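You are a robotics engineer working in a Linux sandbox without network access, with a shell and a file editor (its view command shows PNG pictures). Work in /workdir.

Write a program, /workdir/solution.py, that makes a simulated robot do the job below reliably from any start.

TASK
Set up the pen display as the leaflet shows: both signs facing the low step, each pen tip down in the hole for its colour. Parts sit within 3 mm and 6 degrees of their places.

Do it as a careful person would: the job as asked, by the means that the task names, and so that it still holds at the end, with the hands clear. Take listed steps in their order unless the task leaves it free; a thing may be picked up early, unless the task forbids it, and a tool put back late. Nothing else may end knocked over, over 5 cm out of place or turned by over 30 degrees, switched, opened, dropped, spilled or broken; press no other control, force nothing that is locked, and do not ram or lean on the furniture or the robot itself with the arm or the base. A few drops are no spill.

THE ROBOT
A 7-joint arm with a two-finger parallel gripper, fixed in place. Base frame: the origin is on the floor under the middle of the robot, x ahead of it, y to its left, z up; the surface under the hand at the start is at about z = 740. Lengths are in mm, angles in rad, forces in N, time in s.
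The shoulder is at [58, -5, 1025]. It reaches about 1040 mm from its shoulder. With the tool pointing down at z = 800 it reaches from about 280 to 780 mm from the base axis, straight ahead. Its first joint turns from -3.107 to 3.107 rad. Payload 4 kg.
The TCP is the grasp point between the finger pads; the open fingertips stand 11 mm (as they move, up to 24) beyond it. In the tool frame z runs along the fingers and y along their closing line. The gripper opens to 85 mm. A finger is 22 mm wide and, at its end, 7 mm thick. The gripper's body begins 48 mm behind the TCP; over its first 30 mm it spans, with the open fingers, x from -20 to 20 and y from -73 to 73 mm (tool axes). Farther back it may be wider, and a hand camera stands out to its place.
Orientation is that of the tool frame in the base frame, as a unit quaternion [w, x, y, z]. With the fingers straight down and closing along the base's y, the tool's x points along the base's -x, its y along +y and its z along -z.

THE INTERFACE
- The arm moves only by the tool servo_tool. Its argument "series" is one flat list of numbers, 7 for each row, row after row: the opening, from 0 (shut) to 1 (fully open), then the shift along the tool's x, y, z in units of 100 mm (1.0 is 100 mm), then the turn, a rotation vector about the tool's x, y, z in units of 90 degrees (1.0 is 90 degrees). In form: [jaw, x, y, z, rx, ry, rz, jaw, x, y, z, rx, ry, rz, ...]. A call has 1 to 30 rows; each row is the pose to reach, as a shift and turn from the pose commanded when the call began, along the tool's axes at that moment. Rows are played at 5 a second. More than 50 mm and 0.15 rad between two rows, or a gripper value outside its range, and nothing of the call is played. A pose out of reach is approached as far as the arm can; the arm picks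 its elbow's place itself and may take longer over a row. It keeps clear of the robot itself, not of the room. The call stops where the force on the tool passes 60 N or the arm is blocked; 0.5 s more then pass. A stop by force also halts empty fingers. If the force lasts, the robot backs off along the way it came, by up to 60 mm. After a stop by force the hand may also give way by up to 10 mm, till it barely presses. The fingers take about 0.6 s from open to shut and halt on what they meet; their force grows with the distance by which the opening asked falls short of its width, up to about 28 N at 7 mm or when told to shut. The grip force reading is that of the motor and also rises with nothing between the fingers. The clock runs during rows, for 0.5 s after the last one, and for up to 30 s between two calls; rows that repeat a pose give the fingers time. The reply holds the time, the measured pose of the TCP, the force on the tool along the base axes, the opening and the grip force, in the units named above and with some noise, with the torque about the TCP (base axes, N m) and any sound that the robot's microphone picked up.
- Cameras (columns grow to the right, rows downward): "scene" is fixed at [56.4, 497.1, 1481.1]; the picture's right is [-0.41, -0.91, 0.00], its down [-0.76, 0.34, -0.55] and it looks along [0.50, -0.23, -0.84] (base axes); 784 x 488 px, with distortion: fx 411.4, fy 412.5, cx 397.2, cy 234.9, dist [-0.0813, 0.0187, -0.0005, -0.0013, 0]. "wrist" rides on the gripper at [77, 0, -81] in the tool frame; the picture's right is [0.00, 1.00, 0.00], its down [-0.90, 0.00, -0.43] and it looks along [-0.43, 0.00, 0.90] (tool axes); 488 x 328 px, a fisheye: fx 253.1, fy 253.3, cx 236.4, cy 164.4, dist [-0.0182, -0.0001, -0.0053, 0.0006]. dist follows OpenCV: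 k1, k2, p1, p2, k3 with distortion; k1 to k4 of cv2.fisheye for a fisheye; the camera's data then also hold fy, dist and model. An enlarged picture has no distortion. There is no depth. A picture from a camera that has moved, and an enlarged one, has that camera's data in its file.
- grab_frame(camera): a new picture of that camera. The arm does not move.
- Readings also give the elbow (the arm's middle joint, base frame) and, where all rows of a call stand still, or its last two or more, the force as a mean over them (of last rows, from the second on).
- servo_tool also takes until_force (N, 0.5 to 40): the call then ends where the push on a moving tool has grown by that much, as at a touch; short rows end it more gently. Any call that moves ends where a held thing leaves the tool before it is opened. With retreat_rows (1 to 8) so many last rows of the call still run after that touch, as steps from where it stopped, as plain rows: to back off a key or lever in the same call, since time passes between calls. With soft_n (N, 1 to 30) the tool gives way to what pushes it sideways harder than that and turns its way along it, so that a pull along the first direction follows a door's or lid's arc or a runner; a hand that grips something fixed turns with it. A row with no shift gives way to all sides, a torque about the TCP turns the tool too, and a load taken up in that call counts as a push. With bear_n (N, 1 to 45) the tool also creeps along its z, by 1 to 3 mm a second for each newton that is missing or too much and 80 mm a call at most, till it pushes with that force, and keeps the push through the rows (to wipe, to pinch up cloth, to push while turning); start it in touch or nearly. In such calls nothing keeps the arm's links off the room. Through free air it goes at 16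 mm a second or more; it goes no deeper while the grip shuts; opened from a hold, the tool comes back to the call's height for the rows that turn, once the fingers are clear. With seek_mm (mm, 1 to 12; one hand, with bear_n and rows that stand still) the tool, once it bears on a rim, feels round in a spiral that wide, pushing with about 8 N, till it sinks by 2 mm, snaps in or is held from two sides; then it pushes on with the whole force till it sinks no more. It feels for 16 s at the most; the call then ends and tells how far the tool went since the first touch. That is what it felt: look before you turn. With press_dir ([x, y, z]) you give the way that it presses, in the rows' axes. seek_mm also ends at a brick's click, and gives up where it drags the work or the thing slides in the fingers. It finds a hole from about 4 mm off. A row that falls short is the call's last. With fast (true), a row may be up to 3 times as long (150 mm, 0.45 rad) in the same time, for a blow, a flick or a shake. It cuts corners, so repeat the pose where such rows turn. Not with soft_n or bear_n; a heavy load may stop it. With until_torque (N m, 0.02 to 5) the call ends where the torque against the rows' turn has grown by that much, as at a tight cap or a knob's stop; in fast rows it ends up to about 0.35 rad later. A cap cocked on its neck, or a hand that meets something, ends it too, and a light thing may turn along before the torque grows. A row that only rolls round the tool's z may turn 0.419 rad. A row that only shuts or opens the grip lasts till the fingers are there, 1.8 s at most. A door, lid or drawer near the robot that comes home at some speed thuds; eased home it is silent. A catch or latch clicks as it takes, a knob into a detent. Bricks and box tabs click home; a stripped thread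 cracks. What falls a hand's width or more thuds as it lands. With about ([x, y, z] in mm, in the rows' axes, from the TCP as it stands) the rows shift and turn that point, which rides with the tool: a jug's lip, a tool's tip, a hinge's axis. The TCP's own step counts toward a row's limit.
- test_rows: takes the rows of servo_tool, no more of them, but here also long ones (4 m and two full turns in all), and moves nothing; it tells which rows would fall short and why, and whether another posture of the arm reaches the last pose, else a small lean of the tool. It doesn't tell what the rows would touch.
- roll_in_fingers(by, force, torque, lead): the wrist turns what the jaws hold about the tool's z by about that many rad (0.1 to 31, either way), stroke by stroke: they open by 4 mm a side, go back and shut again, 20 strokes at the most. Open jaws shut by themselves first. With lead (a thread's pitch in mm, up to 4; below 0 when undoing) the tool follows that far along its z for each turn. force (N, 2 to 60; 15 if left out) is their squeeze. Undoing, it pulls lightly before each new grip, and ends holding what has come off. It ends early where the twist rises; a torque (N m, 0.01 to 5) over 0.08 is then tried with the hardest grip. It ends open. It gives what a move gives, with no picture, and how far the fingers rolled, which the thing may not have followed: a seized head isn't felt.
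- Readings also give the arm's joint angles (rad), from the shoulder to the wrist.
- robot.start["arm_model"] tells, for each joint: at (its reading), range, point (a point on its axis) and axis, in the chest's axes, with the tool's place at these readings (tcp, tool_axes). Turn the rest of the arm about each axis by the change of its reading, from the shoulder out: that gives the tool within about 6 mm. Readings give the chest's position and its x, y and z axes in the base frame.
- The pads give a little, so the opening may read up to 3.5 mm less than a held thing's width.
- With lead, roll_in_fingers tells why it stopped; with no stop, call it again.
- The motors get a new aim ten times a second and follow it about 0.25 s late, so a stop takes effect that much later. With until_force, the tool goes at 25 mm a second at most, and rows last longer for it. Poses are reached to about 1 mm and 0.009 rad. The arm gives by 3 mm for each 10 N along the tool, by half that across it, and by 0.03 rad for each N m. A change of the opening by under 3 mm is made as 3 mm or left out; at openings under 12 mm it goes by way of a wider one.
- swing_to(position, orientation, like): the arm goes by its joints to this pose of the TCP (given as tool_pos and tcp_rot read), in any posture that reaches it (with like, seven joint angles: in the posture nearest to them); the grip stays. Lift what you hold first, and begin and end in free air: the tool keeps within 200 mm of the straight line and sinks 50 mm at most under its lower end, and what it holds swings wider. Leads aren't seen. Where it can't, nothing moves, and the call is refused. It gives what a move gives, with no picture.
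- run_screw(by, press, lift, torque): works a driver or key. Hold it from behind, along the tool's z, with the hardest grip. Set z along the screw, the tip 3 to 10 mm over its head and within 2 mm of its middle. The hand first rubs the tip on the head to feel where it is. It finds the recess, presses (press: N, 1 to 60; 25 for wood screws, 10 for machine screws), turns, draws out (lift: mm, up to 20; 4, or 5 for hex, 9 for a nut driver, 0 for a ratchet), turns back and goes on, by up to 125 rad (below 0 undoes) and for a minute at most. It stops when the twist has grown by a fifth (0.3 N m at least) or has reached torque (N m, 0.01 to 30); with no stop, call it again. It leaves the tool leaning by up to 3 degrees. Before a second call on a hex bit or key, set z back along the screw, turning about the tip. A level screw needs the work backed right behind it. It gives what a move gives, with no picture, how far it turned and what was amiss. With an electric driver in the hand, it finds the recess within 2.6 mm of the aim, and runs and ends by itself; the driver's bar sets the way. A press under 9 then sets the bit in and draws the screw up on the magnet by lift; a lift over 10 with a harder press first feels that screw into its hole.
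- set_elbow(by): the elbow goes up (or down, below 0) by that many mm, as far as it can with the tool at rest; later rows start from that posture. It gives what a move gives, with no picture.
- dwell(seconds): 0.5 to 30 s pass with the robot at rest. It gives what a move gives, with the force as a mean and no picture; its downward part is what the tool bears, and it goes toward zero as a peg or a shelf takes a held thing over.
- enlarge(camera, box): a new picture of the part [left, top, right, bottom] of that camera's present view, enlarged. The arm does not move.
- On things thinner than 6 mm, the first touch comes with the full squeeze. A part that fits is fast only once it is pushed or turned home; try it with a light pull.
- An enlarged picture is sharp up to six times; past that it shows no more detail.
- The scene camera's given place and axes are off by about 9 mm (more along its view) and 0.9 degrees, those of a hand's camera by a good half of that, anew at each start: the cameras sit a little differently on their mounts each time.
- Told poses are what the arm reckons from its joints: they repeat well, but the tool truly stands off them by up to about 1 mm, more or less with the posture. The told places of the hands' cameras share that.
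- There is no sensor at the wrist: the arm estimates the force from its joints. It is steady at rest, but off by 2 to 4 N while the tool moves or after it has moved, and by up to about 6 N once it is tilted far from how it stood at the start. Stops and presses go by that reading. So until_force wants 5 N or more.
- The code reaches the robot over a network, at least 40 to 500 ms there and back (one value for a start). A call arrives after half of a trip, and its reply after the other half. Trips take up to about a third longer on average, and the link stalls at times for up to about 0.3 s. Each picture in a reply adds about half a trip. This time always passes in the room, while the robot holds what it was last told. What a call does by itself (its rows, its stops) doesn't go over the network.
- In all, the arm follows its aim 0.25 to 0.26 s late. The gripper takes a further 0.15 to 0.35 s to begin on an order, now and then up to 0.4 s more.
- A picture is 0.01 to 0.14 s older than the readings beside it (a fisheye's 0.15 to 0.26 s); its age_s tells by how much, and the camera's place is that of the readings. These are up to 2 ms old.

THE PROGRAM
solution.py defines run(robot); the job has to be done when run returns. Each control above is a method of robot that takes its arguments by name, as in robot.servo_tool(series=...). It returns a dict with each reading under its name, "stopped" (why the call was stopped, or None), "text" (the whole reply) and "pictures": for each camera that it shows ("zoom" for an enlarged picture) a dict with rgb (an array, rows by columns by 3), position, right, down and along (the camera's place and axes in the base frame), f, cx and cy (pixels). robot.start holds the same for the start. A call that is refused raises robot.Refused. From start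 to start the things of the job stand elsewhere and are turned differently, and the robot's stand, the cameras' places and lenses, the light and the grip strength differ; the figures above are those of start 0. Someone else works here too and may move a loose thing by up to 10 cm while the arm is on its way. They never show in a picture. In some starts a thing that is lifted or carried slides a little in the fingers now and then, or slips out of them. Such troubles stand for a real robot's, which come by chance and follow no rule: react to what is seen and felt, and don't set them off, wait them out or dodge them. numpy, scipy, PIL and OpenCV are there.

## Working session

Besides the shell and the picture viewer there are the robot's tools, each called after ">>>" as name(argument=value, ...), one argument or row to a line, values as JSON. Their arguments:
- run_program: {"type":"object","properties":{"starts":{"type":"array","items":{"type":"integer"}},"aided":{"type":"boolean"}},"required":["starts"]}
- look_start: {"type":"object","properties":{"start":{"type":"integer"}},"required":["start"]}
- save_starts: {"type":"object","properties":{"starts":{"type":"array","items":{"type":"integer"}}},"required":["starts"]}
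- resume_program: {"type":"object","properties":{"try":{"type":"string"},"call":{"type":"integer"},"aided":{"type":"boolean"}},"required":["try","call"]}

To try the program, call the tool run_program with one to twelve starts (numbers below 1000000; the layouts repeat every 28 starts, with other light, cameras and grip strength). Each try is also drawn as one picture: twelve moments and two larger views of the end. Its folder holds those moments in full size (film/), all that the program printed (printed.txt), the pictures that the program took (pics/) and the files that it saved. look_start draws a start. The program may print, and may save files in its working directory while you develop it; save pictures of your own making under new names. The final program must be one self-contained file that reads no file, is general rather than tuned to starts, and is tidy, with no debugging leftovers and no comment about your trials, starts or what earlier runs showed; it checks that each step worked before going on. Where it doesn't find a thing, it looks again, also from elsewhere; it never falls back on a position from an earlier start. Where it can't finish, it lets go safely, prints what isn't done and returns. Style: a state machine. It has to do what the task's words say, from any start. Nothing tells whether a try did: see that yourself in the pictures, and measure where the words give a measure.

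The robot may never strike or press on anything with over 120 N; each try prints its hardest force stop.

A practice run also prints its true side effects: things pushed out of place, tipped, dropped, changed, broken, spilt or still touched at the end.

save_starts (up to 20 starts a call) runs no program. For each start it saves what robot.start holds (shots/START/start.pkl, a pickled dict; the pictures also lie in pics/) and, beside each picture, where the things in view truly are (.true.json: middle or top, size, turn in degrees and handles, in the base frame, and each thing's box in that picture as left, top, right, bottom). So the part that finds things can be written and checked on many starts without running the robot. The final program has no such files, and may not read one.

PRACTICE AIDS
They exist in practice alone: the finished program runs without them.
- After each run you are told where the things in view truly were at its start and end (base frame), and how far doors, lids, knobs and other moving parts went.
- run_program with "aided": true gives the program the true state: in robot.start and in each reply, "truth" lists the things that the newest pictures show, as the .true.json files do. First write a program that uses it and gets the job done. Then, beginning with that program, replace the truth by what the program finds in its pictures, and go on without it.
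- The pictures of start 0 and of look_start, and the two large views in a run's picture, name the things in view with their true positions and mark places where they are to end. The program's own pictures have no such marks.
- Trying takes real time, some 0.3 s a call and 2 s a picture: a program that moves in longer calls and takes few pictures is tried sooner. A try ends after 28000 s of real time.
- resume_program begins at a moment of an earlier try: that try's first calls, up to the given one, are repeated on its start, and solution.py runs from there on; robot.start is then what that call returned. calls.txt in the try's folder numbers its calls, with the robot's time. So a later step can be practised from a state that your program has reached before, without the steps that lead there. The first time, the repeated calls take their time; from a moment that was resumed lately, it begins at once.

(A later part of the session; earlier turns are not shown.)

```bash
cd /workdir/dev && cat p7_job.py
```

```text
# ---------------------------------------------------------------- the job

TROUBLES_PER_PART, TROUBLES_IN_ALL = 20, 30

# Where a part is set down, attempt after attempt: steps along and across the fingers' pads.
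NUDGES = [(0, 0), (0, 0), (0, 0.6), (0, -0.6), (1, 0), (-1, 0), (2, 0), (-2, 0), (0, 0)]


class Job:
    """The state machine. Each state does one step, checks it and returns the next state, or raises Trouble."""

    def __init__(self, robot):
        self.robot = robot
        self.arm = Arm(robot)
        self.eyes = Eyes(robot, self.arm)
        self.world = World(self.arm)
        self.mover = Mover(self.arm, self.world)
        self.overviews = []
        self.part = self.transfer = self.origin = None
        self.attempts = self.troubles = 0
        self.surveyed = False

    def run(self):
        state = self.find_base
        state = resume(self) or state  #dbg
        while state:
            state = hook(self, state) or state  #dbg
            try:
                state = state()
            except (Trouble, self.robot.Refused) as trouble:
                print(f"{state.__name__} {self.part.name if self.part else ''}: {trouble}")
                log("TROUBLE", trouble, self.arm.reply["t"], self.arm.width, self.arm.reply["stopped"])  #dbg
                state = self.after_trouble(state)
        missing = [part.name for part in self.world.parts if not part.done]
        print("Not done: " + ", ".join(missing) if missing else "The pen display is set up.")
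        verdict(self)  #dbg

    def after_trouble(self, state):
        self.troubles += 1
        if self.part:
            self.part.troubles += 1
        if state in (self.approach, self.take):
            self.part.failed_grasps.append(self.transfer.grasp)
        if state == self.park:
            return None
        if (state == self.put_back and self.arm.holding) or self.troubles > TROUBLES_IN_ALL + 2:
            return self.park
        return self.recover

    # ---- looking

    def facing(self, target):
        """The yaw that keeps the wrist's present roll over the target."""
        return np.arctan2(target[1], target[0]) + np.clip(self.arm.roll_at(self.arm.T), -2.2, 2.2)

    def yaws_round(self, target, heading, count):
        """Two yaws across a heading and, as a third, one along it, in the order in which the wrist comes to them."""
        bearing = np.arctan2(target[1], target[0])
        rolls = wrap(heading + QUARTER_TURNS - bearing)
        chosen = [rolls[1], rolls[3], min(rolls[::2], key=abs)][:count]
        return bearing + np.array(sorted(chosen, reverse=bool(self.arm.roll_at(self.arm.T) > 0)))

    def go_and_see(self, target, distance, yaw=None):
        self.mover.travel(self.mover.vantage(target, self.facing(target) if yaw is None else yaw, distance))

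    def look_round(self, centre, radius):
        """Goes over centre and then round it, and yields a wide view from each place."""
        bearing = np.arctan2(centre[1], centre[0])
        spots = [(0, 0)] + [(radius * np.cos(bearing + a), radius * np.sin(bearing + a)) for a in (1.57, 3.14, -1.57, 0)]
        for k, spot in enumerate(spots):
            target = np.array([*np.add(centre[:2], spot), TABLE_Z])
            target[:2] = unit(target[:2]) * np.clip(np.linalg.norm(target[:2]), 380, 700)
            self.go_and_see(target, 420, np.arctan2(target[1], target[0]) + 1.3 * (-1) ** k)
            yield self.eyes.wide()

    def spot_holder(self, holder, views, centre, half):
        """Searches the views for the holder. Tells whether it is there."""
        shape, others = self.world.dressed(holder)
        spread = ON_TABLE if self.surveyed or holder is not self.world.base else ROUGH
        fit = find_level(holder, shape, centre, half, views, others, spread)
        log("  spot", holder.name, twist(fit.T), round(fit.share, 2), fit.count)  #dbg
        if fit.good(0.6, 100):
            holder.set(fit.T)
        return fit.good(0.6, 100)

    def find_holder(self, holder, centre, half):
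        if not any(self.spot_holder(holder, [view], centre, half) for view in self.look_round(centre, 0.6 * half)):
            self.troubles += 5
            raise Trouble(f"the {holder.name} is nowhere to be seen")

    def measure_holder(self, holder):
        """Fits the holder and its load to a new picture. Returns that view, or None if the holder isn't there."""
        shape, others = self.world.dressed(holder)
        view = self.eyes.close(shape, holder.T, others)
        fit = hunt(shape, flat(*holder.T[:2, 3], holder.height, yaw_of(holder.T)), [view], others, ON_TABLE)
        log("  holder", holder.name, twist(inv(holder.T) @ fit.T), round(fit.share, 2), fit.count)  #dbg
        if fit.good(0.62):
            holder.set(fit.T)
        return view if fit.good(0.62) or fit.blind else None

    def measure_part(self, part, *spreads, views=None):
        """Fits the part to the views or a new one, with more doubt only where that fits clearly better.

        Tells whether it is there."""
        others, best = self.world.solids(part), None
        views = views or [self.eyes.close(part.shape, part.T, others, 18)]
        for spread in spreads:
            fit = fit_near(part, part.T, views, others, spread)
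            if best is None or fit.share > best.share + 0.08:
                best = fit
            log("  part", twist(inv(part.T) @ fit.T), round(fit.share, 2), fit.count)  #dbg
            if best.good(0.75, 20):
                break
        seen = best.good(0.45 if part.kind is PENS else 0.6, 20)
        if seen and part.kind is not PENS:
            part.set(best.T)
        return seen or best.blind

    def measure_held(self):
        """Follows a part that has slid in the fingers, as far as the camera can tell."""
        part, tool = self.part, inv(self.part.local)
        if self.transfer.grasp.width > 20:
            self.measure_part(part, doubt([1.5, 0.5, 1.5], [0.006, 0.02, 0.006], tool),
                              doubt([5, 0.5, 7], [0.01, 0.12, 0.01], tool))
        elif part.kind is SIDES:
            others = self.world.solids(part)
            fit = fit_steps(part.T, self.eyes.close(SIDE, part.T, others, 18), others, tool)
            log("  steps", twist(inv(part.T) @ fit.T), round(fit.share, 2), fit.count)  #dbg
            part.set(fit.T)
        elif part.kind is not PENS:
            self.measure_part(part, doubt([2.5, 0.5, 0.01], [0.006, 1e-4, 0.006], shift(*tool[:3, 3])))

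    def examine(self, part, T):
        """The fit of a part that is expected near T, to pictures from several sides."""
        world, centre, pen, views = self.world, apply(T, part.shape.middle), part.kind is PENS, []
        others = world.solids(part)
        for yaw in self.yaws_round(centre, main_direction(apply(T, part.kind.points)), 3 if pen else 2):
            self.go_and_see(centre, max(250, TABLE_Z + 320 - centre[2]), yaw)
            views.append(unexplained(self.eyes.close(part.shape, T, others, 50), part, world))
        for seat in world.seats_for(part) if pen else ():
            if np.linalg.norm(seat.T[:2, 3] - centre[:2]) < 60 and pen_stands(part.hue, seat.T, views, others):
                return Fit(seat.T, 1.0, 300)
        fits = loose_fits(part, T, views, others)
        for fit in fits:
            fit.T = world.rested(part, fit.T)
            log("  examine", twist(fit.T), round(fit.share, 2), fit.count, world.can_be_at(part, fit.T), round(world.gap(apply(fit.T, part.kind.points), part), 1))  #dbg
        fits = [fit for fit in fits if world.can_be_at(part, fit.T) and world.gap(apply(fit.T, part.kind.points), part) < 8]
        return ranked(fits + [Fit(T, 0, 0)])[0]

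    def display_views(self, target, distance, count):
        """Views of the display from its front and back, and a third one from a side."""
        base, views = self.world.base, []
        for yaw in self.yaws_round(target, yaw_of(base.T), count):
            self.go_and_see(target, distance, yaw)
            views.append(self.measure_holder(base))
        if not all(views):
            raise Trouble("the base is not where it was")
        return views

    def settle(self, part, seat, seated):
        """Notes the part as sitting in the seat if it was measured there. Tells whether it was."""
        miss, angle = part.kind.miss(seat.holder.T @ seated, part.T)
        log("  settle", twist(inv(seat.holder.T @ seated) @ part.T), round(miss, 2)) if miss < 5 and angle < 0.4 else 0  #dbg
        sits = miss < 1 and angle < (0.07 if seat is part.seat else 0.035)
        if sits:
            part.sit(seat, seated)
        return sits

    def found_at(self, part, T):
        """Notes where the part was found: in a seat, or loose."""
        part.rest_on(None, T)
        seats = self.world.free(self.world.rests[part.kind] + [part.seat])
        any(self.settle(part, seat, seat.local @ flat(0, 0, 0, spin))
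            for seat in seats for spin in (part.kind.spins if seat is part.seat else QUARTER_TURNS))

    # ---- states: getting to know the table

    def find_base(self):
        arm, base = self.arm, self.world.base
        self.part, self.surveyed, self.overviews = None, False, []
        found = not self.troubles and self.spot_holder(base, [self.eyes.lens], arm.T[:3, 3], 500)
        arm.play(arm.through(self.mover.rising(arm.T, TABLE_Z + 340 - arm.T[2, 3])))
        if not found:
            self.find_holder(base, arm.T[:3, 3], 500)
        return self.calibrate

    def calibrate(self):
        """Learns from six views of the base how the hand camera sits."""
        eyes, base = self.eyes, self.world.base
        centre, views, poses = base.T[:3, 3], [], []
        for distance, roll in ((400, 2.1), (400, 0), (400, -2.1), (240, -2.1), (240, 0), (240, 2.1)):
            self.go_and_see(centre, distance, np.arctan2(centre[1], centre[0]) + roll)
            if distance > 300:
                self.overviews.append(eyes.wide())
            views.append(eyes.close(BASE, base.T, [], 16))
            poses.append(find_level(base, BASE, centre, 45, views[-1:], [], 2 * ROUGH).T)
            mount, T, residual = calibrate(views, poses, eyes.told_mount)
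            if residual > 2.0:
                raise Trouble("the views of the base disagree")
            eyes.mount = mount
            base.set(T)
        log("  base", twist(T), "residual", residual, twist(inv(eyes.told_mount) @ mount))  #dbg
        for view in self.overviews:
            view.mount = eyes.mount
        return self.find_boards

    def find_boards(self):
        centre = self.world.base.centre
        for board in (self.world.pen_board, self.world.parts_board):
            if not self.spot_holder(board, self.overviews, centre, 500):
                self.find_holder(board, centre, 500)
        return self.read_pen_board

    def read_pen_board(self):
        """Tells the pens apart by their colours, and the signs' faces by their print."""
        world, board, views = self.world, self.world.pen_board, []
        for side, y in ((1, 70), (-1, -20)):
            self.go_and_see(apply(board.T, (0, y, 20)), 360, yaw_of(board.T) + side * np.pi / 2)
            views.append(self.measure_holder(board))
        if not all(views):
            raise Trouble("the pen board is not where it was")
        shares = np.array([[pen_colour(pen.hue, other.T, views, world.solids(other)) for other in world.pens]
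                           for pen in world.pens])
        sockets = [world.pens[k].place for k in linear_sum_assignment(-shares)[1]]
        log("  colours", shares[linear_sum_assignment(-shares)])  #dbg
        for pen, socket in zip(world.pens, sockets):
            pen.sit(socket, socket.local)
        for sign in world.signs:
            if not faces_front(sign.shape, sign.T, views, world.solids(sign)):
                sign.local = sign.local @ flat(0, 0, 0, np.pi)
        self.surveyed, self.part = True, world.riser
        world.riser.last_pose = world.parts_board.T @ flat(70, 60, 0, np.pi / 2)
        return self.search

    # ---- states: moving one part

    def choose(self):
        """Takes a part of the leaflet's next step that the fingers can get at. Without the stand, nothing can follow."""
        waiting = [part for part in self.world.parts if not part.done]
        hopeful = [part for part in waiting if part.troubles < TROUBLES_PER_PART]
        self.part = None
        if any(part.kind in STAND and part not in hopeful for part in waiting):
            return self.park
        if not hopeful:
            return self.inspect
        for self.part in hopeful:
            if not self.part.known:
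                return self.search
        due = [part for part in hopeful if part.step == hopeful[0].step]
        for self.part in due:
            self.transfer = self.mover.plan(self.part)
            if self.transfer:
                return self.approach
        self.part = min(due, key=lambda part: (part.place is not None, part.troubles))
        return self.drag

    def approach(self):
        """Goes over the part and makes sure that it is there."""
        part = self.part
        log("  plan", self.transfer.seat.holder.name, twist(self.transfer.seated), "grasp", twist(self.transfer.grasp.T), round(self.transfer.cost, 1))  #dbg
        self.arm.jaw = self.transfer.grasp.opening / 85
        self.mover.travel(self.mover.above(part.T @ self.transfer.grasp.T, 50, 60))
        if part.kind is PENS and part.holder and not self.measure_holder(part.holder):
            raise Trouble(f"the {part.holder.name} is not where it was")
        if not self.measure_part(part, part.kind.play, 2.5 * part.kind.play):
            raise Trouble("it is not where it was")
        return self.take

    def take(self):
        arm, part, grasp = self.arm, self.part, self.transfer.grasp
        pick, lift = part.T @ grasp.T, self.world.lift_to_free(part, part.T)
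        arm.play(arm.through(self.mover.sinking(self.mover.run_up(pick, grasp.opening)), 20))
        deeper, step, force, leeway, relief = (5, 1.5, 6, 2, 0) if grasp.shallow else (0, 5, 12, 3.5, 1.5)
        way = arm.through([shift(0, 0, 6) @ pick], 5)
        if not arm.play(way + arm.line(shift(0, 0, -deeper) @ pick, step, way[-1]) + [shift(0, 0, -deeper) @ pick], until_force=force):
            log("  touch", arm.T[:3, 3] - pick[:3, 3], arm.force)  #dbg
            if arm.T[2, 3] - pick[2, 3] > leeway:
                raise Trouble("the fingers met something")
            arm.move(shift(0, 0, relief) @ arm.aim)
        arm.open_to(0)
        log("  grip", arm.width, arm.force, twist(inv(pick) @ arm.T))  #dbg
        if not -3.7 < arm.width - grasp.width < 2.5:
            raise Trouble("the fingers closed on something else")
        self.origin, loose = arm.T, part.place is None
        part.rest_on(arm, arm.T @ untwist(twist(inv(arm.T) @ pick) * (1, 0, 1, 0, 1, 0)) @ inv(grasp.T))
        if loose:
            self.work_free()
        arm.move(shift(0, 0, max(lift, 13 * loose)) @ self.origin, step=8)
        log("  lifted", arm.force)  #dbg
        return self.carry

    def work_free(self):
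        """Lifts a loose part a little. If it has jammed in a board, whose weight then shows, rocks it until it is out."""
        arm, raised = self.arm, shift(0, 0, 13) @ self.origin
        arm.move(raised, step=3)
        for turn in np.array([(0.12, 0, 0), (0, 0.1, 0), (0.2, 0, 0), (0, 0, 0.1)]):
            log("  rock?", arm.force)  #dbg
            if arm.force[2] < -3.6:
                arm.play(arm.through([raised @ pose(turn=turn), raised @ pose(turn=-turn), raised, raised, raised]))

    def hand_for(self, height, aside=(0, 0, 0)):
        """The tool's pose that puts the held part so high over its seat."""
        seat = self.transfer.seat
        frame = seat.holder.T @ shift(*seat.local[:3, 3])
        tipped = frame @ turn_about((0, 0, 16), (seat.tilt, 0, 0)) @ shift(0, 0, height) @ inv(frame)
        return shift(*aside) @ tipped @ self.transfer.T @ inv(self.part.local)

    def height(self):
        balance = self.part.kind.balance
        return apply(self.part.T, balance)[2] - apply(self.transfer.T, balance)[2]

    def has_swung(self):
        return apart(self.transfer.grasp.T, inv(self.part.local))[1] > 0.12

    def lower(self, poses, force):
        """Lowers the part until it touches. A touch higher than the seat's rim shows that it has slid by so much."""
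        if self.arm.play(poses, until_force=force):
            return
        excess = self.height() - self.transfer.seat.sink - 1.5
        log("  felt", self.height(), self.arm.force, str(self.arm.reply["stopped"])[:30])  #dbg
        if excess > 32:
            raise Trouble("something is in the way")
        if excess > 1:
            self.part.set(shift(0, 0, -excess) @ self.part.T)

    def carry(self):
        """Brings the part over its seat, looks whether that is still there, and goes down to it."""
        part, seat, self.attempts = self.part, self.transfer.seat, 0
        aside = -8 * seat.holder.T[:3, 1] * (part.kind is RAILS)
        self.mover.travel(self.mover.above(self.hand_for(seat.sink + 8, aside), 15, 25))
        self.measure_held()
        if self.has_swung():
            return self.rethink
        if not self.measure_holder(seat.holder):
            return self.follow_holder
        self.lower(self.arm.through(self.mover.sinking(self.hand_for(seat.sink + 8, aside)), 5), 12)
        return self.insert

    def rethink(self):
        """Finds a new move for a part that has swung in the fingers."""
        self.part.troubles += 1
        transfer = self.mover.replan(self.part, Grasp(inv(self.part.local), self.transfer.grasp.widths))
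        if transfer is None or self.part.troubles >= TROUBLES_PER_PART:
            return self.put_back
        self.transfer = transfer
        return self.carry

    def follow_holder(self):
        """Finds the base or board again, with the part in the hand."""
        holder = self.transfer.seat.holder
        self.find_holder(holder, holder.centre, 200)
        return self.rethink

    def insert(self):
        """Lines the part up with its seat and lowers it; where it lands on a rim, lifts it for another attempt.

        A sign that stops a little high rests on a rim with one end; only if it always does has it slid in the fingers."""
        arm, part, seat = self.arm, self.part, self.transfer.seat
        pointed = part.kind is PENS and seat.sink > 0
        if self.height() < seat.sink + 5:
            arm.move(shift(0, 0, seat.sink + 8 - self.height()) @ arm.aim, step=6)
        if self.attempts == len(NUDGES):
            part.troubles += 1
            return self.put_back
        view = self.measure_holder(seat.holder)
        if not view:
            return self.follow_holder
        if pointed and (self.attempts or part.troubles):
            part.set(fit_pen_end(part.T, view, self.world.solids(part), inv(part.local)))
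            if self.has_swung():
                return self.rethink
        across = unit(arm.T[:3, 1] * (1, 1, 0))
        aside = (6 if pointed else 2) * np.dot(NUDGES[self.attempts], [np.cross(across, UP), across])
        self.attempts += 1
        arm.move(self.hand_for(seat.sink + 3, aside), step=6)
        way = [self.hand_for(seat.sink - 20, aside), self.hand_for(seat.sink - 32), self.hand_for(seat.drop)] if pointed \
            else [self.hand_for(seat.drop, aside)]
        self.lower(arm.through(way + way[-1:], 4 if pointed else 2), 8)
        if seat.tilt and 6 < self.height() < 15:
            self.work_down()
        log("  down ", twist(inv(self.transfer.T) @ self.part.T), seat.holder.T[:3, :3].T @ arm.force)  #dbg
        self.measure_held()
        log("  seen ", twist(inv(self.transfer.T) @ self.part.T))  #dbg
        upright = apart(self.transfer.T, part.T)[1] < 0.06 + seat.tilt
        doubtful = part.kind in SIGNS and not seat.tilt and self.attempts < 5 and self.height() > 6
        return self.release if upright and self.height() < seat.caught and not doubtful else self.insert

    def work_down(self):
        """Works a tipped sign down whose notches rub on the sides. If it were pulled back, it could take them along."""
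        seat = self.transfer.seat
        for aside in (0, 1, -1):
            poses = [self.hand_for(seat.drop, k * seat.T[:3, 0]) for k in (aside, aside, 0, 0)]
            self.arm.play(self.arm.through(poses, 2), until_force=14)
            log("  work down", aside, self.height(), self.arm.force, str(self.arm.reply["stopped"])[:30])  #dbg
            if self.height() < 6:
                break

    def release(self):
        """Lets go and draws back. Behind a tipped part there is no room: there the hand leaves toward the front."""
        arm, seat = self.arm, self.transfer.seat
        back = arm.aim
        if seat.tilt:
            arm.open_to(self.transfer.grasp.parting, shift(*-0.8 * seat.T[:3, 1]) @ arm.aim)
            back = turn_about(apply(seat.T, (0, 0, self.part.shape.high[2] - 2.5)), (0.22 - seat.tilt) * seat.T[:3, 0]) @ arm.aim
        else:
            arm.open_to(self.transfer.grasp.parting)
        self.part.rest_on(seat.holder, self.transfer.T)
        way = self.mover.rising(back @ shift(0, 0, -30), 30)
        arm.play(arm.through([back] + way + way[-1:], 10))
        if seat is not self.part.seat:
            return self.locate
        return self.check_pen if self.part.kind is PENS else self.check

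    def check(self):
        """Sees whether the part sits in its seat, a sign with its print to the front. If not, it is taken anew."""
        part, others = self.part, self.world.solids(self.part)
        views = self.display_views(part.centre, 250, 2) if part in self.world.signs else None
        if not self.measure_part(part, part.kind.play, ASKEW, views=views):
            raise Trouble("it is not in its place")
        if views and not faces_front(part.shape, part.T, views, others):
            return self.locate
        return self.choose if self.settle(part, self.transfer.seat, self.transfer.seated) else self.locate

    def check_pen(self):
        """Sees from two sides whether the pen stands in its hole."""
        arm, pen, others = self.arm, self.part, self.world.solids(self.part)
        views = [self.eyes.close(PEN, pen.T, others, 18)]
        self.go_and_see(pen.centre, 250, yaw_of(arm.T) - np.copysign(np.pi / 2, arm.roll_at(arm.T)))
        views.append(self.eyes.close(PEN, pen.T, others, 18))
        if not pen_stands(pen.hue, pen.T, views, others):
            return self.locate
        pen.sit(pen.seat, pen.local)
        return self.choose

    # ---- states: when something has gone wrong

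    def locate(self):
        """Measures a part that has been left somewhere for a new grasp."""
        self.part.troubles += 1
        fit = self.examine(self.part, self.part.T)
        if not fit.good(min(self.part.kind.clear_fit, 0.7)):
            return self.search
        self.found_at(self.part, fit.T)
        return self.choose

    def drag(self):
        """Drags a flat part with the fingertips to where they can get round it. Its edge may catch, so each drag differs."""
        arm, part = self.arm, self.part
        ways = list(islice(self.mover.drag_ways(part), 2 * part.drags + 1))
        if not ways:
            part.troubles += 4
            raise Trouble("the fingers cannot get at it")
        hand, stroke, step = ways[2 * part.drags % len(ways)]
        part.drags += 1
        log("  drag", twist(hand), step[:3, 3])  #dbg
        arm.jaw = DRAG_OPENING / 85
        self.mover.travel(self.mover.above(hand, 30, 40))
        arm.play(arm.through(self.mover.sinking(shift(0, 0, 8) @ hand), 15))
        if arm.move(shift(0, 0, -6) @ hand, step=3, until_force=6):
            raise Trouble("it is not under the fingers")
        arm.play([arm.aim] * 4 + arm.line(stroke @ arm.aim, 3), bear_n=6, until_force=22)
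        part.rest_on(None, step @ part.T)
        arm.play(arm.through(self.mover.rising(arm.aim, 45), 10))
        return self.locate

    def put_back(self):
        """Sets the part down where it was taken."""
        arm, part = self.arm, self.part
        self.mover.travel(self.mover.above(self.origin, 30, 25))
        arm.play(arm.through(self.mover.sinking(self.origin), 4), until_force=8)
        arm.open_to(self.transfer.grasp.opening)
        part.rest_on(None, part.T)
        arm.play(arm.through(self.mover.rising(arm.aim @ shift(0, 0, -30), 30), 10))
        return self.survey

    def recover(self):
        """Gets the hand clear, then carries on with the part or looks at everything again."""
        arm, part = self.arm, self.part
        held = part is not None and part.holder is arm
        if held and arm.holding:
            return self.carry if part.troubles < TROUBLES_PER_PART and self.troubles < TROUBLES_IN_ALL else self.put_back
        if held:
            part.lose()
        elif part is not None and part.known:
            part.rest_on(None, part.T)
        arm.open_to(max(arm.width + 6, 16))
        arm.play(arm.through(self.mover.rising(arm.aim, max(45, TABLE_Z + 250 - arm.aim[2, 3])), 10))
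        if self.troubles >= TROUBLES_IN_ALL:
            return self.park
        return self.survey if self.surveyed else self.find_base

    def survey(self):
        """Measures the base and the boards anew with the parts that wait on them, and finds one that has been moved."""
        for holder in self.world.holders:
            self.go_and_see(holder.centre, 400)
            if not self.measure_holder(holder):
                self.find_holder(holder, holder.centre, 200)
            for part in self.world.parts:
                if part.holder is holder and part.kind in STAND and not part.done:
                    self.measure_part(part, part.kind.play)
        return self.locate if self.part and self.part.known and self.part.troubles < TROUBLES_PER_PART else self.choose

    def search(self):
        """Looks for the part all round its last place. A clear fit ends the search; else all the views must choose."""
        part, views, tried, fits = self.part, [], [], []
        part.lose()
        for view in self.look_round(part.last_pose[:3, 3], 220):
            views.append(view)
            guesses = guess_poses(part, view, self.world)
            log("  guesses", [(twist(g.T).round(1).tolist(), round(g.share, 2), g.count) for g in guesses[:4]])  #dbg
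            for guess in guesses[:3]:
                if not any(part.kind.alike(guess.T, T) for T in tried):
                    tried.append(guess.T)
                    fit = self.examine(part, guess.T)
                    if fit.good(part.kind.clear_fit):
                        self.found_at(part, fit.T)
                        return self.choose
                    fits += [fit] * fit.good(0.62)
        if not fits:
            part.troubles += 3
            raise Trouble("it is nowhere to be seen")
        others, spread = self.world.solids(part), 0.1 * loosely(part)
        self.found_at(part, max(fits, key=lambda fit: fit.share * fit_near(part, fit.T, views, others, spread).share).T)
        return self.choose

    # ---- states: the end

    def inspect(self):
        """Looks the whole display over. A sign or pen that has left its place is set in again."""
        world = self.world
        views = self.display_views(apply(world.base.T, (0, 0, 90)), 330, 3)
        for part in [part for part in world.signs + world.pens if part.done]:
            if part.kind is PENS:
                stays = pen_stands(part.hue, part.T, views, world.solids(part))
            else:
                fit = hunt(part.shape, part.T, views, world.solids(part), 2 * part.kind.play)
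                log("  inspect", part.name, twist(inv(part.T) @ fit.T), round(fit.share, 2), fit.count)  #dbg
                stays = fit.good(0.45) and part.kind.miss(part.T, fit.T)[0] < 1.3
            if not stays:
                self.part = part
                raise Trouble("it has left its place")
        return self.park

    def park(self):
        """Leaves the hand empty, open and well over the table."""
        arm = self.arm
        if arm.holding:
            arm.move(shift(0, 0, TABLE_Z - arm.aim[2, 3]) @ arm.aim, step=5, until_force=8)
            arm.open_to(arm.width + 14)
            self.part.lose()
        arm.play(arm.through(self.mover.rising(arm.aim, TABLE_Z + 340 - arm.aim[2, 3])))
        arm.open_to(85)
        return None


def run(robot):
    Job(robot).run()
```

```bash
cd /workdir; cat dev/lg.sh; ls runs | tail -40; cat dev/dbg.py
```

```text
#!/bin/bash
# lg.sh run_dir from_pattern [n]
sed -n "/$2/,\$p" /workdir/runs/$1/log.txt | grep -v -E "^  (way|holder|print|elbow|loose|seen)" | sed 's/  */ /g' | cut -c1-${4:-170} | head -${3:-60}
034_start108
034_start109
034_start111
034_start113
035_start109
036_start109
037_start109
038_start117
038_start118
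038_start119
038_start120
039_start209
039_start210
039_start211
039_start212
039_start213
039_start214
039_start215
039_start216
039_start217
039_start218
039_start219
039_start220
040_start212
041_start212
042_start217
042_start221
042_start222
042_start223
042_start224
042_start225
042_start226
042_start227
042_start228
042_start229
042_start230
042_start231
043_start225
044_start225
045_start229
import time, os, pickle, glob  #dbg
np.set_printoptions(precision=3, suppress=True, linewidth=190)  #dbg
def log(*a):  #dbg
    with open("log.txt", "a") as f: print(*a, file=f)  #dbg
exec(open("/workdir/dev/hooks.py").read()) if os.path.exists("/workdir/dev/hooks.py") else None  #dbg
```

```bash
cd /workdir/runs; for d in 039_* 04[0-9]_*; do echo "== $d $(grep -a VERDICT $d/printed.txt | cut -c1-100)"; f=$(ls $d/log*.txt 2>/dev/null | head -1); [ -z "$f" ] && f=$d/printed.txt; grep -a -E '^\[[0-9]+\] insert' $f | awk '{n=$3" "$4; c[n]++} END {for (k in c) if (c[k]>1) printf "%s:%d  ", k, c[k]; print ""}'; done
```

```text
== 039_start209 VERDICT ok t 741
right side:2  
== 039_start210 VERDICT ok t 711

== 039_start211 VERDICT ok t 736
right side:2  left side:2  
== 039_start212 VERDICT ['left side 46.2mm 8deg', 'right side 27.5mm 8deg', 'low rail 34.2mm 0deg', 'high rail 31.2m
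right side:2  price sign:2  
== 039_start213 VERDICT ok t 730

== 039_start214 VERDICT ok t 676
price sign:2  
== 039_start215 VERDICT ok t 758

== 039_start216 VERDICT ok t 787
riser J:2  right side:9  
== 039_start217 VERDICT ['left side 288.5mm 0deg', 'right side 321.6mm 0deg', 'riser 162.6mm 0deg', 'low rail 344.1m

== 039_start218 VERDICT ok t 759

== 039_start219 VERDICT ok t 736

== 039_start220 VERDICT ok t 828
price sign:2  left side:2  header sign:5  
== 040_start212 

== 041_start212 VERDICT ok t 700

== 042_start217 VERDICT ['high rail 0.7mm 180deg'] t 1018
pink pen:2  
== 042_start221 VERDICT ok t 692

== 042_start222 VERDICT ok t 847
header sign:2  
== 042_start223 VERDICT ok t 786

== 042_start224 VERDICT ok t 844

== 042_start225 VERDICT ['blue pen 2.5mm 5deg', 'purple pen 178.3mm 90deg'] t 1035
left side:2  header sign:2  
== 042_start226 VERDICT ok t 785

== 042_start227 VERDICT ok t 793
left side:6  
== 042_start228 VERDICT ok t 847
pink pen:3  
== 042_start229 VERDICT ok t 1157
right side:2  left side:9  header sign:11  
== 042_start230 VERDICT ok t 846

== 042_start231 VERDICT ok t 780

== 043_start225 

== 044_start225 VERDICT ['blue pen 3.6mm 6deg'] t 1053
purple pen:2  
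== 045_start229 
```

```bash
cd /workdir/runs; show(){ awk -v pat="$2" '$0 ~ "^\\[[0-9]+\\] " {on = ($0 ~ pat)} on' $1/log.txt | grep -E "^\[|down|seen|felt|steps|grip|settle|part " | sed 's/  */ /g' | cut -c1-130 | head -${3:-60}; }; echo 216; show 039_start216 "right side" 70; echo 227; show 042_start227 "left side" 60
```

```text
216
[153] approach right side J [1.2 0.9 0.4 1. 0.1 1.3 1.3]
 part [ 4.865 1.548 0.069 -0.001 -0.007 -0.011] 0.93 350
[161] take right side J [ 1.3 0.8 -0.2 1. 0.3 1. 2.7]
 grip 6.1 [-0.3 -1. 1.6] [ 0.562 0.31 0.123 -0.003 -0.001 0.003]
[169] carry right side J [ 1.4 0.9 -0.1 1.2 0.3 0.7 2.6]
 steps [-0.491 1.844 -0.854 -0.011 -0.001 -0.001] 0.59 83
[181] insert right side J [1.4 0.7 0.5 1.7 0.1 0.9 1.3]
 felt 15.158173737704601 [-0.2 -0.5 1.3] stopped in row 4: the force on
 down [ 0.37 0.204 15.178 -0.001 -0.001 -0.004] [0.482 0.241 1.3 ]
 steps [-0.033 -0.251 -0.39 -0.004 -0.005 0.005] 0.66 92
 seen [ 0.336 -0.047 14.788 -0.005 -0.006 0.001]
[184] insert right side J [1.4 0.7 0.5 1.7 0.1 0.9 1.3]
 felt 13.600317539658363 [ 0.8 -0.5 -0.6] stopped in row 6: the force on
 down [-0.964 -0.391 13.504 0.004 0.003 -0.004] [-0.264 0.906 -0.6 ]
 steps [-0.035 -0.026 0.106 0.001 -0.002 0.003] 0.8 113
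 seen [-0.998 -0.417 13.61 0.005 0.001 -0.001]
[189] insert right side J [1.4 0.7 0.5 1.7 0.1 0.9 1.2]
 felt 13.71703098089722 [-0.5 0. -0.1] stopped in row 5: the force on
 down [-1.156 -0.632 13.823 -0.005 -0. -0.001] [ 0.374 -0.332 -0.1 ]
 steps [ 0.207 0.084 0.849 0.007 -0.001 0.002] 0.83 117
 seen [-0.95 -0.544 14.672 0.003 -0.002 0.002]
[194] insert right side J [1.4 0.7 0.5 1.7 0.1 0.9 1.2]
 felt 15.535816360774788 [ 0.5 -0.6 1.6] stopped in row 5: the force on
 down [ 1.051 0.9 15.467 0.003 -0.002 -0.005] [0.025 0.781 1.6 ]
 steps [-0.273 0.418 0.996 0.01 -0. -0.001] 0.78 111
 seen [ 0.777 1.316 16.464 0.013 -0.002 -0.005]
[198] insert right side J [1.4 0.7 0.5 1.7 0.1 0.9 1.2]
 felt 17.239358595406543 [0.3 0. 0.7] stopped in row 4: the force on
 down [ 0.174 1.614 15.589 -0.004 0.004 0.002] [-0.224 0.2 0.7 ]
 steps [-0.21 0.057 -0.732 -0.018 0.001 -0.001] 0.86 122
 seen [-0.039 1.667 14.858 -0.022 0.005 0.001]
[202] insert right side J [1.4 0.7 0.5 1.7 0.1 0.9 1.3]
 felt 13.87220981643111 [-0.3 -1.3 0.2] stopped in row 5: the force on
 down [ 0.191 -2.387 13.993 -0.005 -0.008 -0. ] [1.089 0.771 0.2 ]
 steps [ 0.28 -0.618 0.283 -0.004 -0.001 0.002] 0.83 114
 seen [ 0.468 -3.003 14.281 -0.009 -0.008 0.002]
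[207] insert right side J [1.4 0.7 0.5 1.7 0.1 0.9 1.2]
 felt 14.113130020029644 [ 1.3 -0.7 0. ] stopped in row 6: the force on
 down [-0.524 3.943 13.926 0.009 0.004 -0.004] [-0.508 1.386 0. ]
 steps [-0.396 0.143 -0.474 0.005 0.001 -0.001] 0.87 124
 seen [-0.921 4.092 13.455 0.013 0.005 -0.005]
[212] insert right side J [1.4 0.7 0.5 1.7 0.1 0.9 1.2]
 felt 13.688860569058193 [ 1.5 -1.2 3.1] stopped in row 5: the force on
 down [ 0.167 -5.104 13.754 -0.003 0.001 0.002] [-0.326 1.893 3.1 ]
 steps [ 0.393 -1.088 0.511 -0.02 -0.001 0.002] 0.85 117
 seen [ 0.562 -6.19 14.268 -0.023 -0. 0.003]
[217] insert right side J [1.4 0.7 0.5 1.7 0.1 0.9 1.2]
 down [-0.521 -1.298 0.786 -0.01 0.003 -0.007] [-1.495 0.122 4. ]
 steps [-0.484 1.368 -0.474 0.015 0.002 -0.002] 0.88 125
 seen [-0.998 0.069 0.3 0.005 0.005 -0.009]
[223] release right side J [1.4 0.7 0.5 1.7 0.1 0.9 1.2]
[228] check right side J [1.4 0.7 0.5 1.6 0.2 1.1 1.2]
 part [-0.93 0.183 0.091 -0. -0.005 -0.002] 0.85 176
 settle [-0.93 0.183 0.091 -0. -0.005 -0.002] 0.52
[228] choose right side J [1.4 0.7 0.5 1.6 0.2 1.1 1.2]
227
[108] approach left side J [ 1.3 0.8 0.6 1. -0.4 1.5 -1.7]
 part [-0.306 2.056 0.245 -0.001 -0.003 -0. ] 0.92 226
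[124] take left side J [ 1.2 0.7 -0.1 1.2 0.3 1. 2.4]
 grip 5.9 [-1.3 -0.8 -0.9] [ 0.544 0.101 0.409 -0.005 0.005 0.006]
[133] carry left side J [ 1.2 0.8 -0. 1.3 0.4 0.7 2.3]
 steps [ 0.168 -1.053 0.246 -0.014 -0.001 0.002] 0.83 102
[144] insert left side J [1.2 0.8 0.3 1.5 0.2 0.8 1.7]
 down [-0.337 -0.084 -0.352 -0.004 0.006 0.002] [ 1.726 -0.286 0.2 ]
 steps [ 0.224 -3.167 -2.794 -0.086 0. 0.001] 0.72 88
 seen [-0.123 -3.263 -3.134 -0.09 0.006 0.003]
[149] insert left side J [1.2 0.8 0.3 1.5 0.2 0.8 1.6]
 felt 6.894481782536218 [-0.3 -0.2 -0.2] stopped in row 10: the force o
 down [ 0.037 0.162 6.88 0.001 -0. 0.005] [ 0.296 -0.206 -0.2 ]
 steps [-0.216 -0.692 -0.219 -0.017 0.001 -0.001] 0.63 74
 seen [-0.175 -0.53 6.66 -0.017 0.001 0.004]
[157] insert left side J [1.2 0.8 0.4 1.5 0.3 0.8 1.6]
 felt 5.623319965039286 [-1.8 -1.2 -2.8] stopped in row 10: the force o
 down [-0.694 0.086 5.51 0.005 0.001 -0.004] [ 1.777 -1.234 -2.8 ]
 steps [ 0.329 19.784 0.955 0.226 -0.001 0. ] 0.5 56
 seen [-0.293 19.864 6.569 0.231 -0.001 -0.003]
[164] insert left side J [1.3 0.8 0.4 1.5 0.3 0.8 1.5]
 down [ 0.41 1.017 2.311 -0.009 0.003 -0.001] [-2.162 2.479 3.1 ]
 steps [-0.096 -9.292 5.733 -0.052 0. 0.001] 0.56 67
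 seen [ 0.321 -8.224 8.125 -0.061 0.004 -0. ]
[171] insert left side J [1. 0.8 0.2 1.5 0.2 0.8 1.7]
 felt 5.735283148826056 [-0.2 -0.2 -1. ] stopped in row 11: the force o
 down [-0.11 4.712 5.695 0.002 -0.001 -0.001] [ 0.259 -0.113 -1. ]
 steps [ -0.221 -10.617 2.561 -0.168 0.001 -0. ] 0.83 96
 seen [-0.342 -5.909 8.237 -0.166 0. -0.001]
[179] insert left side J [1.1 0.8 0.2 1.5 0.2 0.8 1.7]
 down [-0.307 -1.262 0.662 -0.003 0.001 0.001] [-0.625 1.581 0.3 ]
 steps [ 0.108 -0.044 0.105 0.005 0.001 0. ] 0.86 101
 seen [-0.2 -1.306 0.767 0.001 0.002 0.001]
[186] release left side J [1.2 0.8 0.3 1.5 0.4 0.8 1.5]
[192] check left side J [1.2 0.7 0.3 1.5 0.4 0.9 1.5]
 part [-0.175 0.046 0.089 -0. -0.001 -0.001] 0.87 177
 settle [-0.175 0.046 0.089 -0. -0.001 -0.001] 0.11
[192] choose left side J [1.2 0.7 0.3 1.5 0.4 0.9 1.5]
```

```bash
cd /workdir; cp -r dev dev_bak9; ls runs/042_start229 | head -20; cat runs/042_start229/printed.txt | head -30; cat dev/ed.py; awk 'length > 125 {print FILENAME": "FNR": "length}' dev/p[0-9]_*.py | wc -l; for f in dev/p[0-9]_*.py; do grep -v '#dbg' $f | awk -v f=$f 'length > 120 {n++} END {print f, n+0}'; done
```

```text
calls.txt
film
film.png
log.txt
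pics
printed.txt
solution.py
states
The pen display is set up.
VERDICT ok t 1157
def sub(f,a,b,n=1):
    s=open(f).read(); assert s.count(a)==n,(f,a,s.count(a)); open(f,'w').write(s.replace(a,b))
11
dev/p1_geom.py 1
dev/p2_vision.py 4
dev/p3_arm.py 2
dev/p4_world.py 10
dev/p5_look.py 9
dev/p6_move.py 3
dev/p7_job.py 10
```

```bash
cd /workdir/dev; for f in p[0-9]_*.py; do awk -v f=$f 'length > 120 && $0 !~ /#dbg/ {print f":"FNR": "$0}' $f; done
```

```text
p1_geom.py:177:     return Shape([edge for sizes in blocks for edge in block_edges(*sizes)], [block(*sizes) for sizes in blocks], spacing=4)
p2_vision.py:47:         return self.valid[np.clip(pixels[..., 1], 0, h - 1).astype(int), np.clip(pixels[..., 0], 0, w - 1).astype(int)] > 0
p2_vision.py:52:             sharp = edge_field(self.soft) * self.valid[..., None] if hue is None else likeness(self.soft, hue) * self.valid
p2_vision.py:128:     merit = np.where((here >= before) & (here > after) & (here > 2.0), np.sqrt(here), 0) * np.exp(-(places / reach) ** 2)
p2_vision.py:219:     fits = [refine(shape, T @ untwist(d), views, others, spread, prior=T) for d in (np.zeros(6), leaders[0], leaders[20])]
p3_arm.py:91:         """Whether the shoulder leans back or the upper arm is rolled far round. From there, joints run into their limits."""
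p3_arm.py:109:         """How far out of easy reach T is: too far, too near or with the wrist bent too much. Below zero if it is within."""
p4_world.py:54:     """A piece of the display, due at this step. seat is its place on the base; place is the seat that it now sits in."""
p4_world.py:95:     lies are the turns from upright to the ways it can lie on the table; a fit with a share of clear_fit leaves no doubt."""
p4_world.py:109:         """How far the part's middle is at B from where it is at A, as a share of what a seat allows, and the angle between."""
p4_world.py:164:     return [grasp for x, z, opening, cost in places for grasp in both_ends(x, z, (36, opening, min(opening, 44)), 0, cost)]
p4_world.py:184: RISERS = Kind(RISER, both_ends(-6, 30, (36, 52, 44)) + both_ends(-6, 42, (36, 48, 44), 0, 3) + both_ends(-6, 50, (36, 43, 44), 0, 6),
p4_world.py:204:     rests are the boards' seats for each kind; spots are where a part can be laid down or stood on end for a new grasp."""
p4_world.py:220:                                          (PRICES, parts_board, 0, 62, EIGHTH_TURNS), (HEADERS, parts_board, 0, 62, EIGHTH_TURNS),
p4_world.py:227:         self.signs = [Part("price sign", 5, PRICES, sign_slots[0], Seat(base, shift(0, -54, 4), 22, 10.5, 4, 0.07), PRICE_HUE),
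p4_world.py:265:         """The least distance of the points from the table and the things on it, up to most; below zero inside of one."""
p4_world.py:279:         """Whether the part can be at T: sunk into the table or a holder only at a seat, and no deeper than that goes."""
p5_look.py:15:     """The best fit of a holder, dressed as shape, that lies within half of centre. Its outline fits either way round."""
p5_look.py:28:     slide = best_twists(lambda twists, blur: edge_scores(SIDE_STEPS, T, twists, view, others, blur), slides, 6000, 0.08)[0]
p5_look.py:47:     """By how much more the hue shows at a shape's inner samples than at its outer ones, at each of these twists from T."""
p5_look.py:68:     """A pen in the fingers shows little but where its colour ends. Returns the least turn and slide that agree with that."""
p5_look.py:89:     """Whether views from different sides all show a pen in a seat at T. To one alone, a pen that leans may look the same."""
p5_look.py:138:     for T in (part.kind.lying(lie, *middle[:2], middle[2] - 10, yaw) for middle in middles for lie in part.kind.lies for yaw in EIGHTH_TURNS):
p5_look.py:155:     """Poses in which the view may show the part lying level in one of the areas, each given by its centre and half its width."""
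p5_look.py:166:     """Poses in which the part may lie on the table or on other things, going by the view's hues and the edges of the rest."""
p5_look.py:194:     A pen or sign may lie either way round, a sign on either face; a sign that stands on end leans one way or the other."""
p6_move.py:165:         """The part's next move: to its seat or, where no grasp serves at both ends, to a stopover. None if there is none."""
p6_move.py:175:         """Yields places for the fingertips on a lying part that they can't get round, with their step and the part's."""
p6_move.py:189:                         and all(self.cheapest(part, step @ part.T, moves)[0] < np.inf for step in steps(way, length)[2:])):
p7_job.py:71:         spots = [(0, 0)] + [(radius * np.cos(bearing + a), radius * np.sin(bearing + a)) for a in (1.57, 3.14, -1.57, 0)]
p7_job.py:149:         fits = [fit for fit in fits if world.can_be_at(part, fit.T) and world.gap(apply(fit.T, part.kind.points), part) < 8]
p7_job.py:240:         """Takes a part of the leaflet's next step that the fingers can get at. Without the stand, nothing can follow."""
p7_job.py:277:         if not arm.play(way + arm.line(shift(0, 0, -deeper) @ pick, step, way[-1]) + [shift(0, 0, -deeper) @ pick], until_force=force):
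p7_job.py:295:         """Lifts a loose part a little. If it has jammed in a board, whose weight then shows, rocks it until it is out."""
p7_job.py:359:         A sign that stops a little high rests on a rim with one end; only if it always does has it slid in the fingers."""
p7_job.py:378:         way = [self.hand_for(seat.sink - 20, aside), self.hand_for(seat.sink - 32), self.hand_for(seat.drop)] if pointed \
p7_job.py:406:             back = turn_about(apply(seat.T, (0, 0, self.part.shape.high[2] - 2.5)), (0.22 - seat.tilt) * seat.T[:3, 0]) @ arm.aim
p7_job.py:449:         """Drags a flat part with the fingertips to where they can get round it. Its edge may catch, so each drag differs."""
p7_job.py:483:             return self.carry if part.troubles < TROUBLES_PER_PART and self.troubles < TROUBLES_IN_ALL else self.put_back
```

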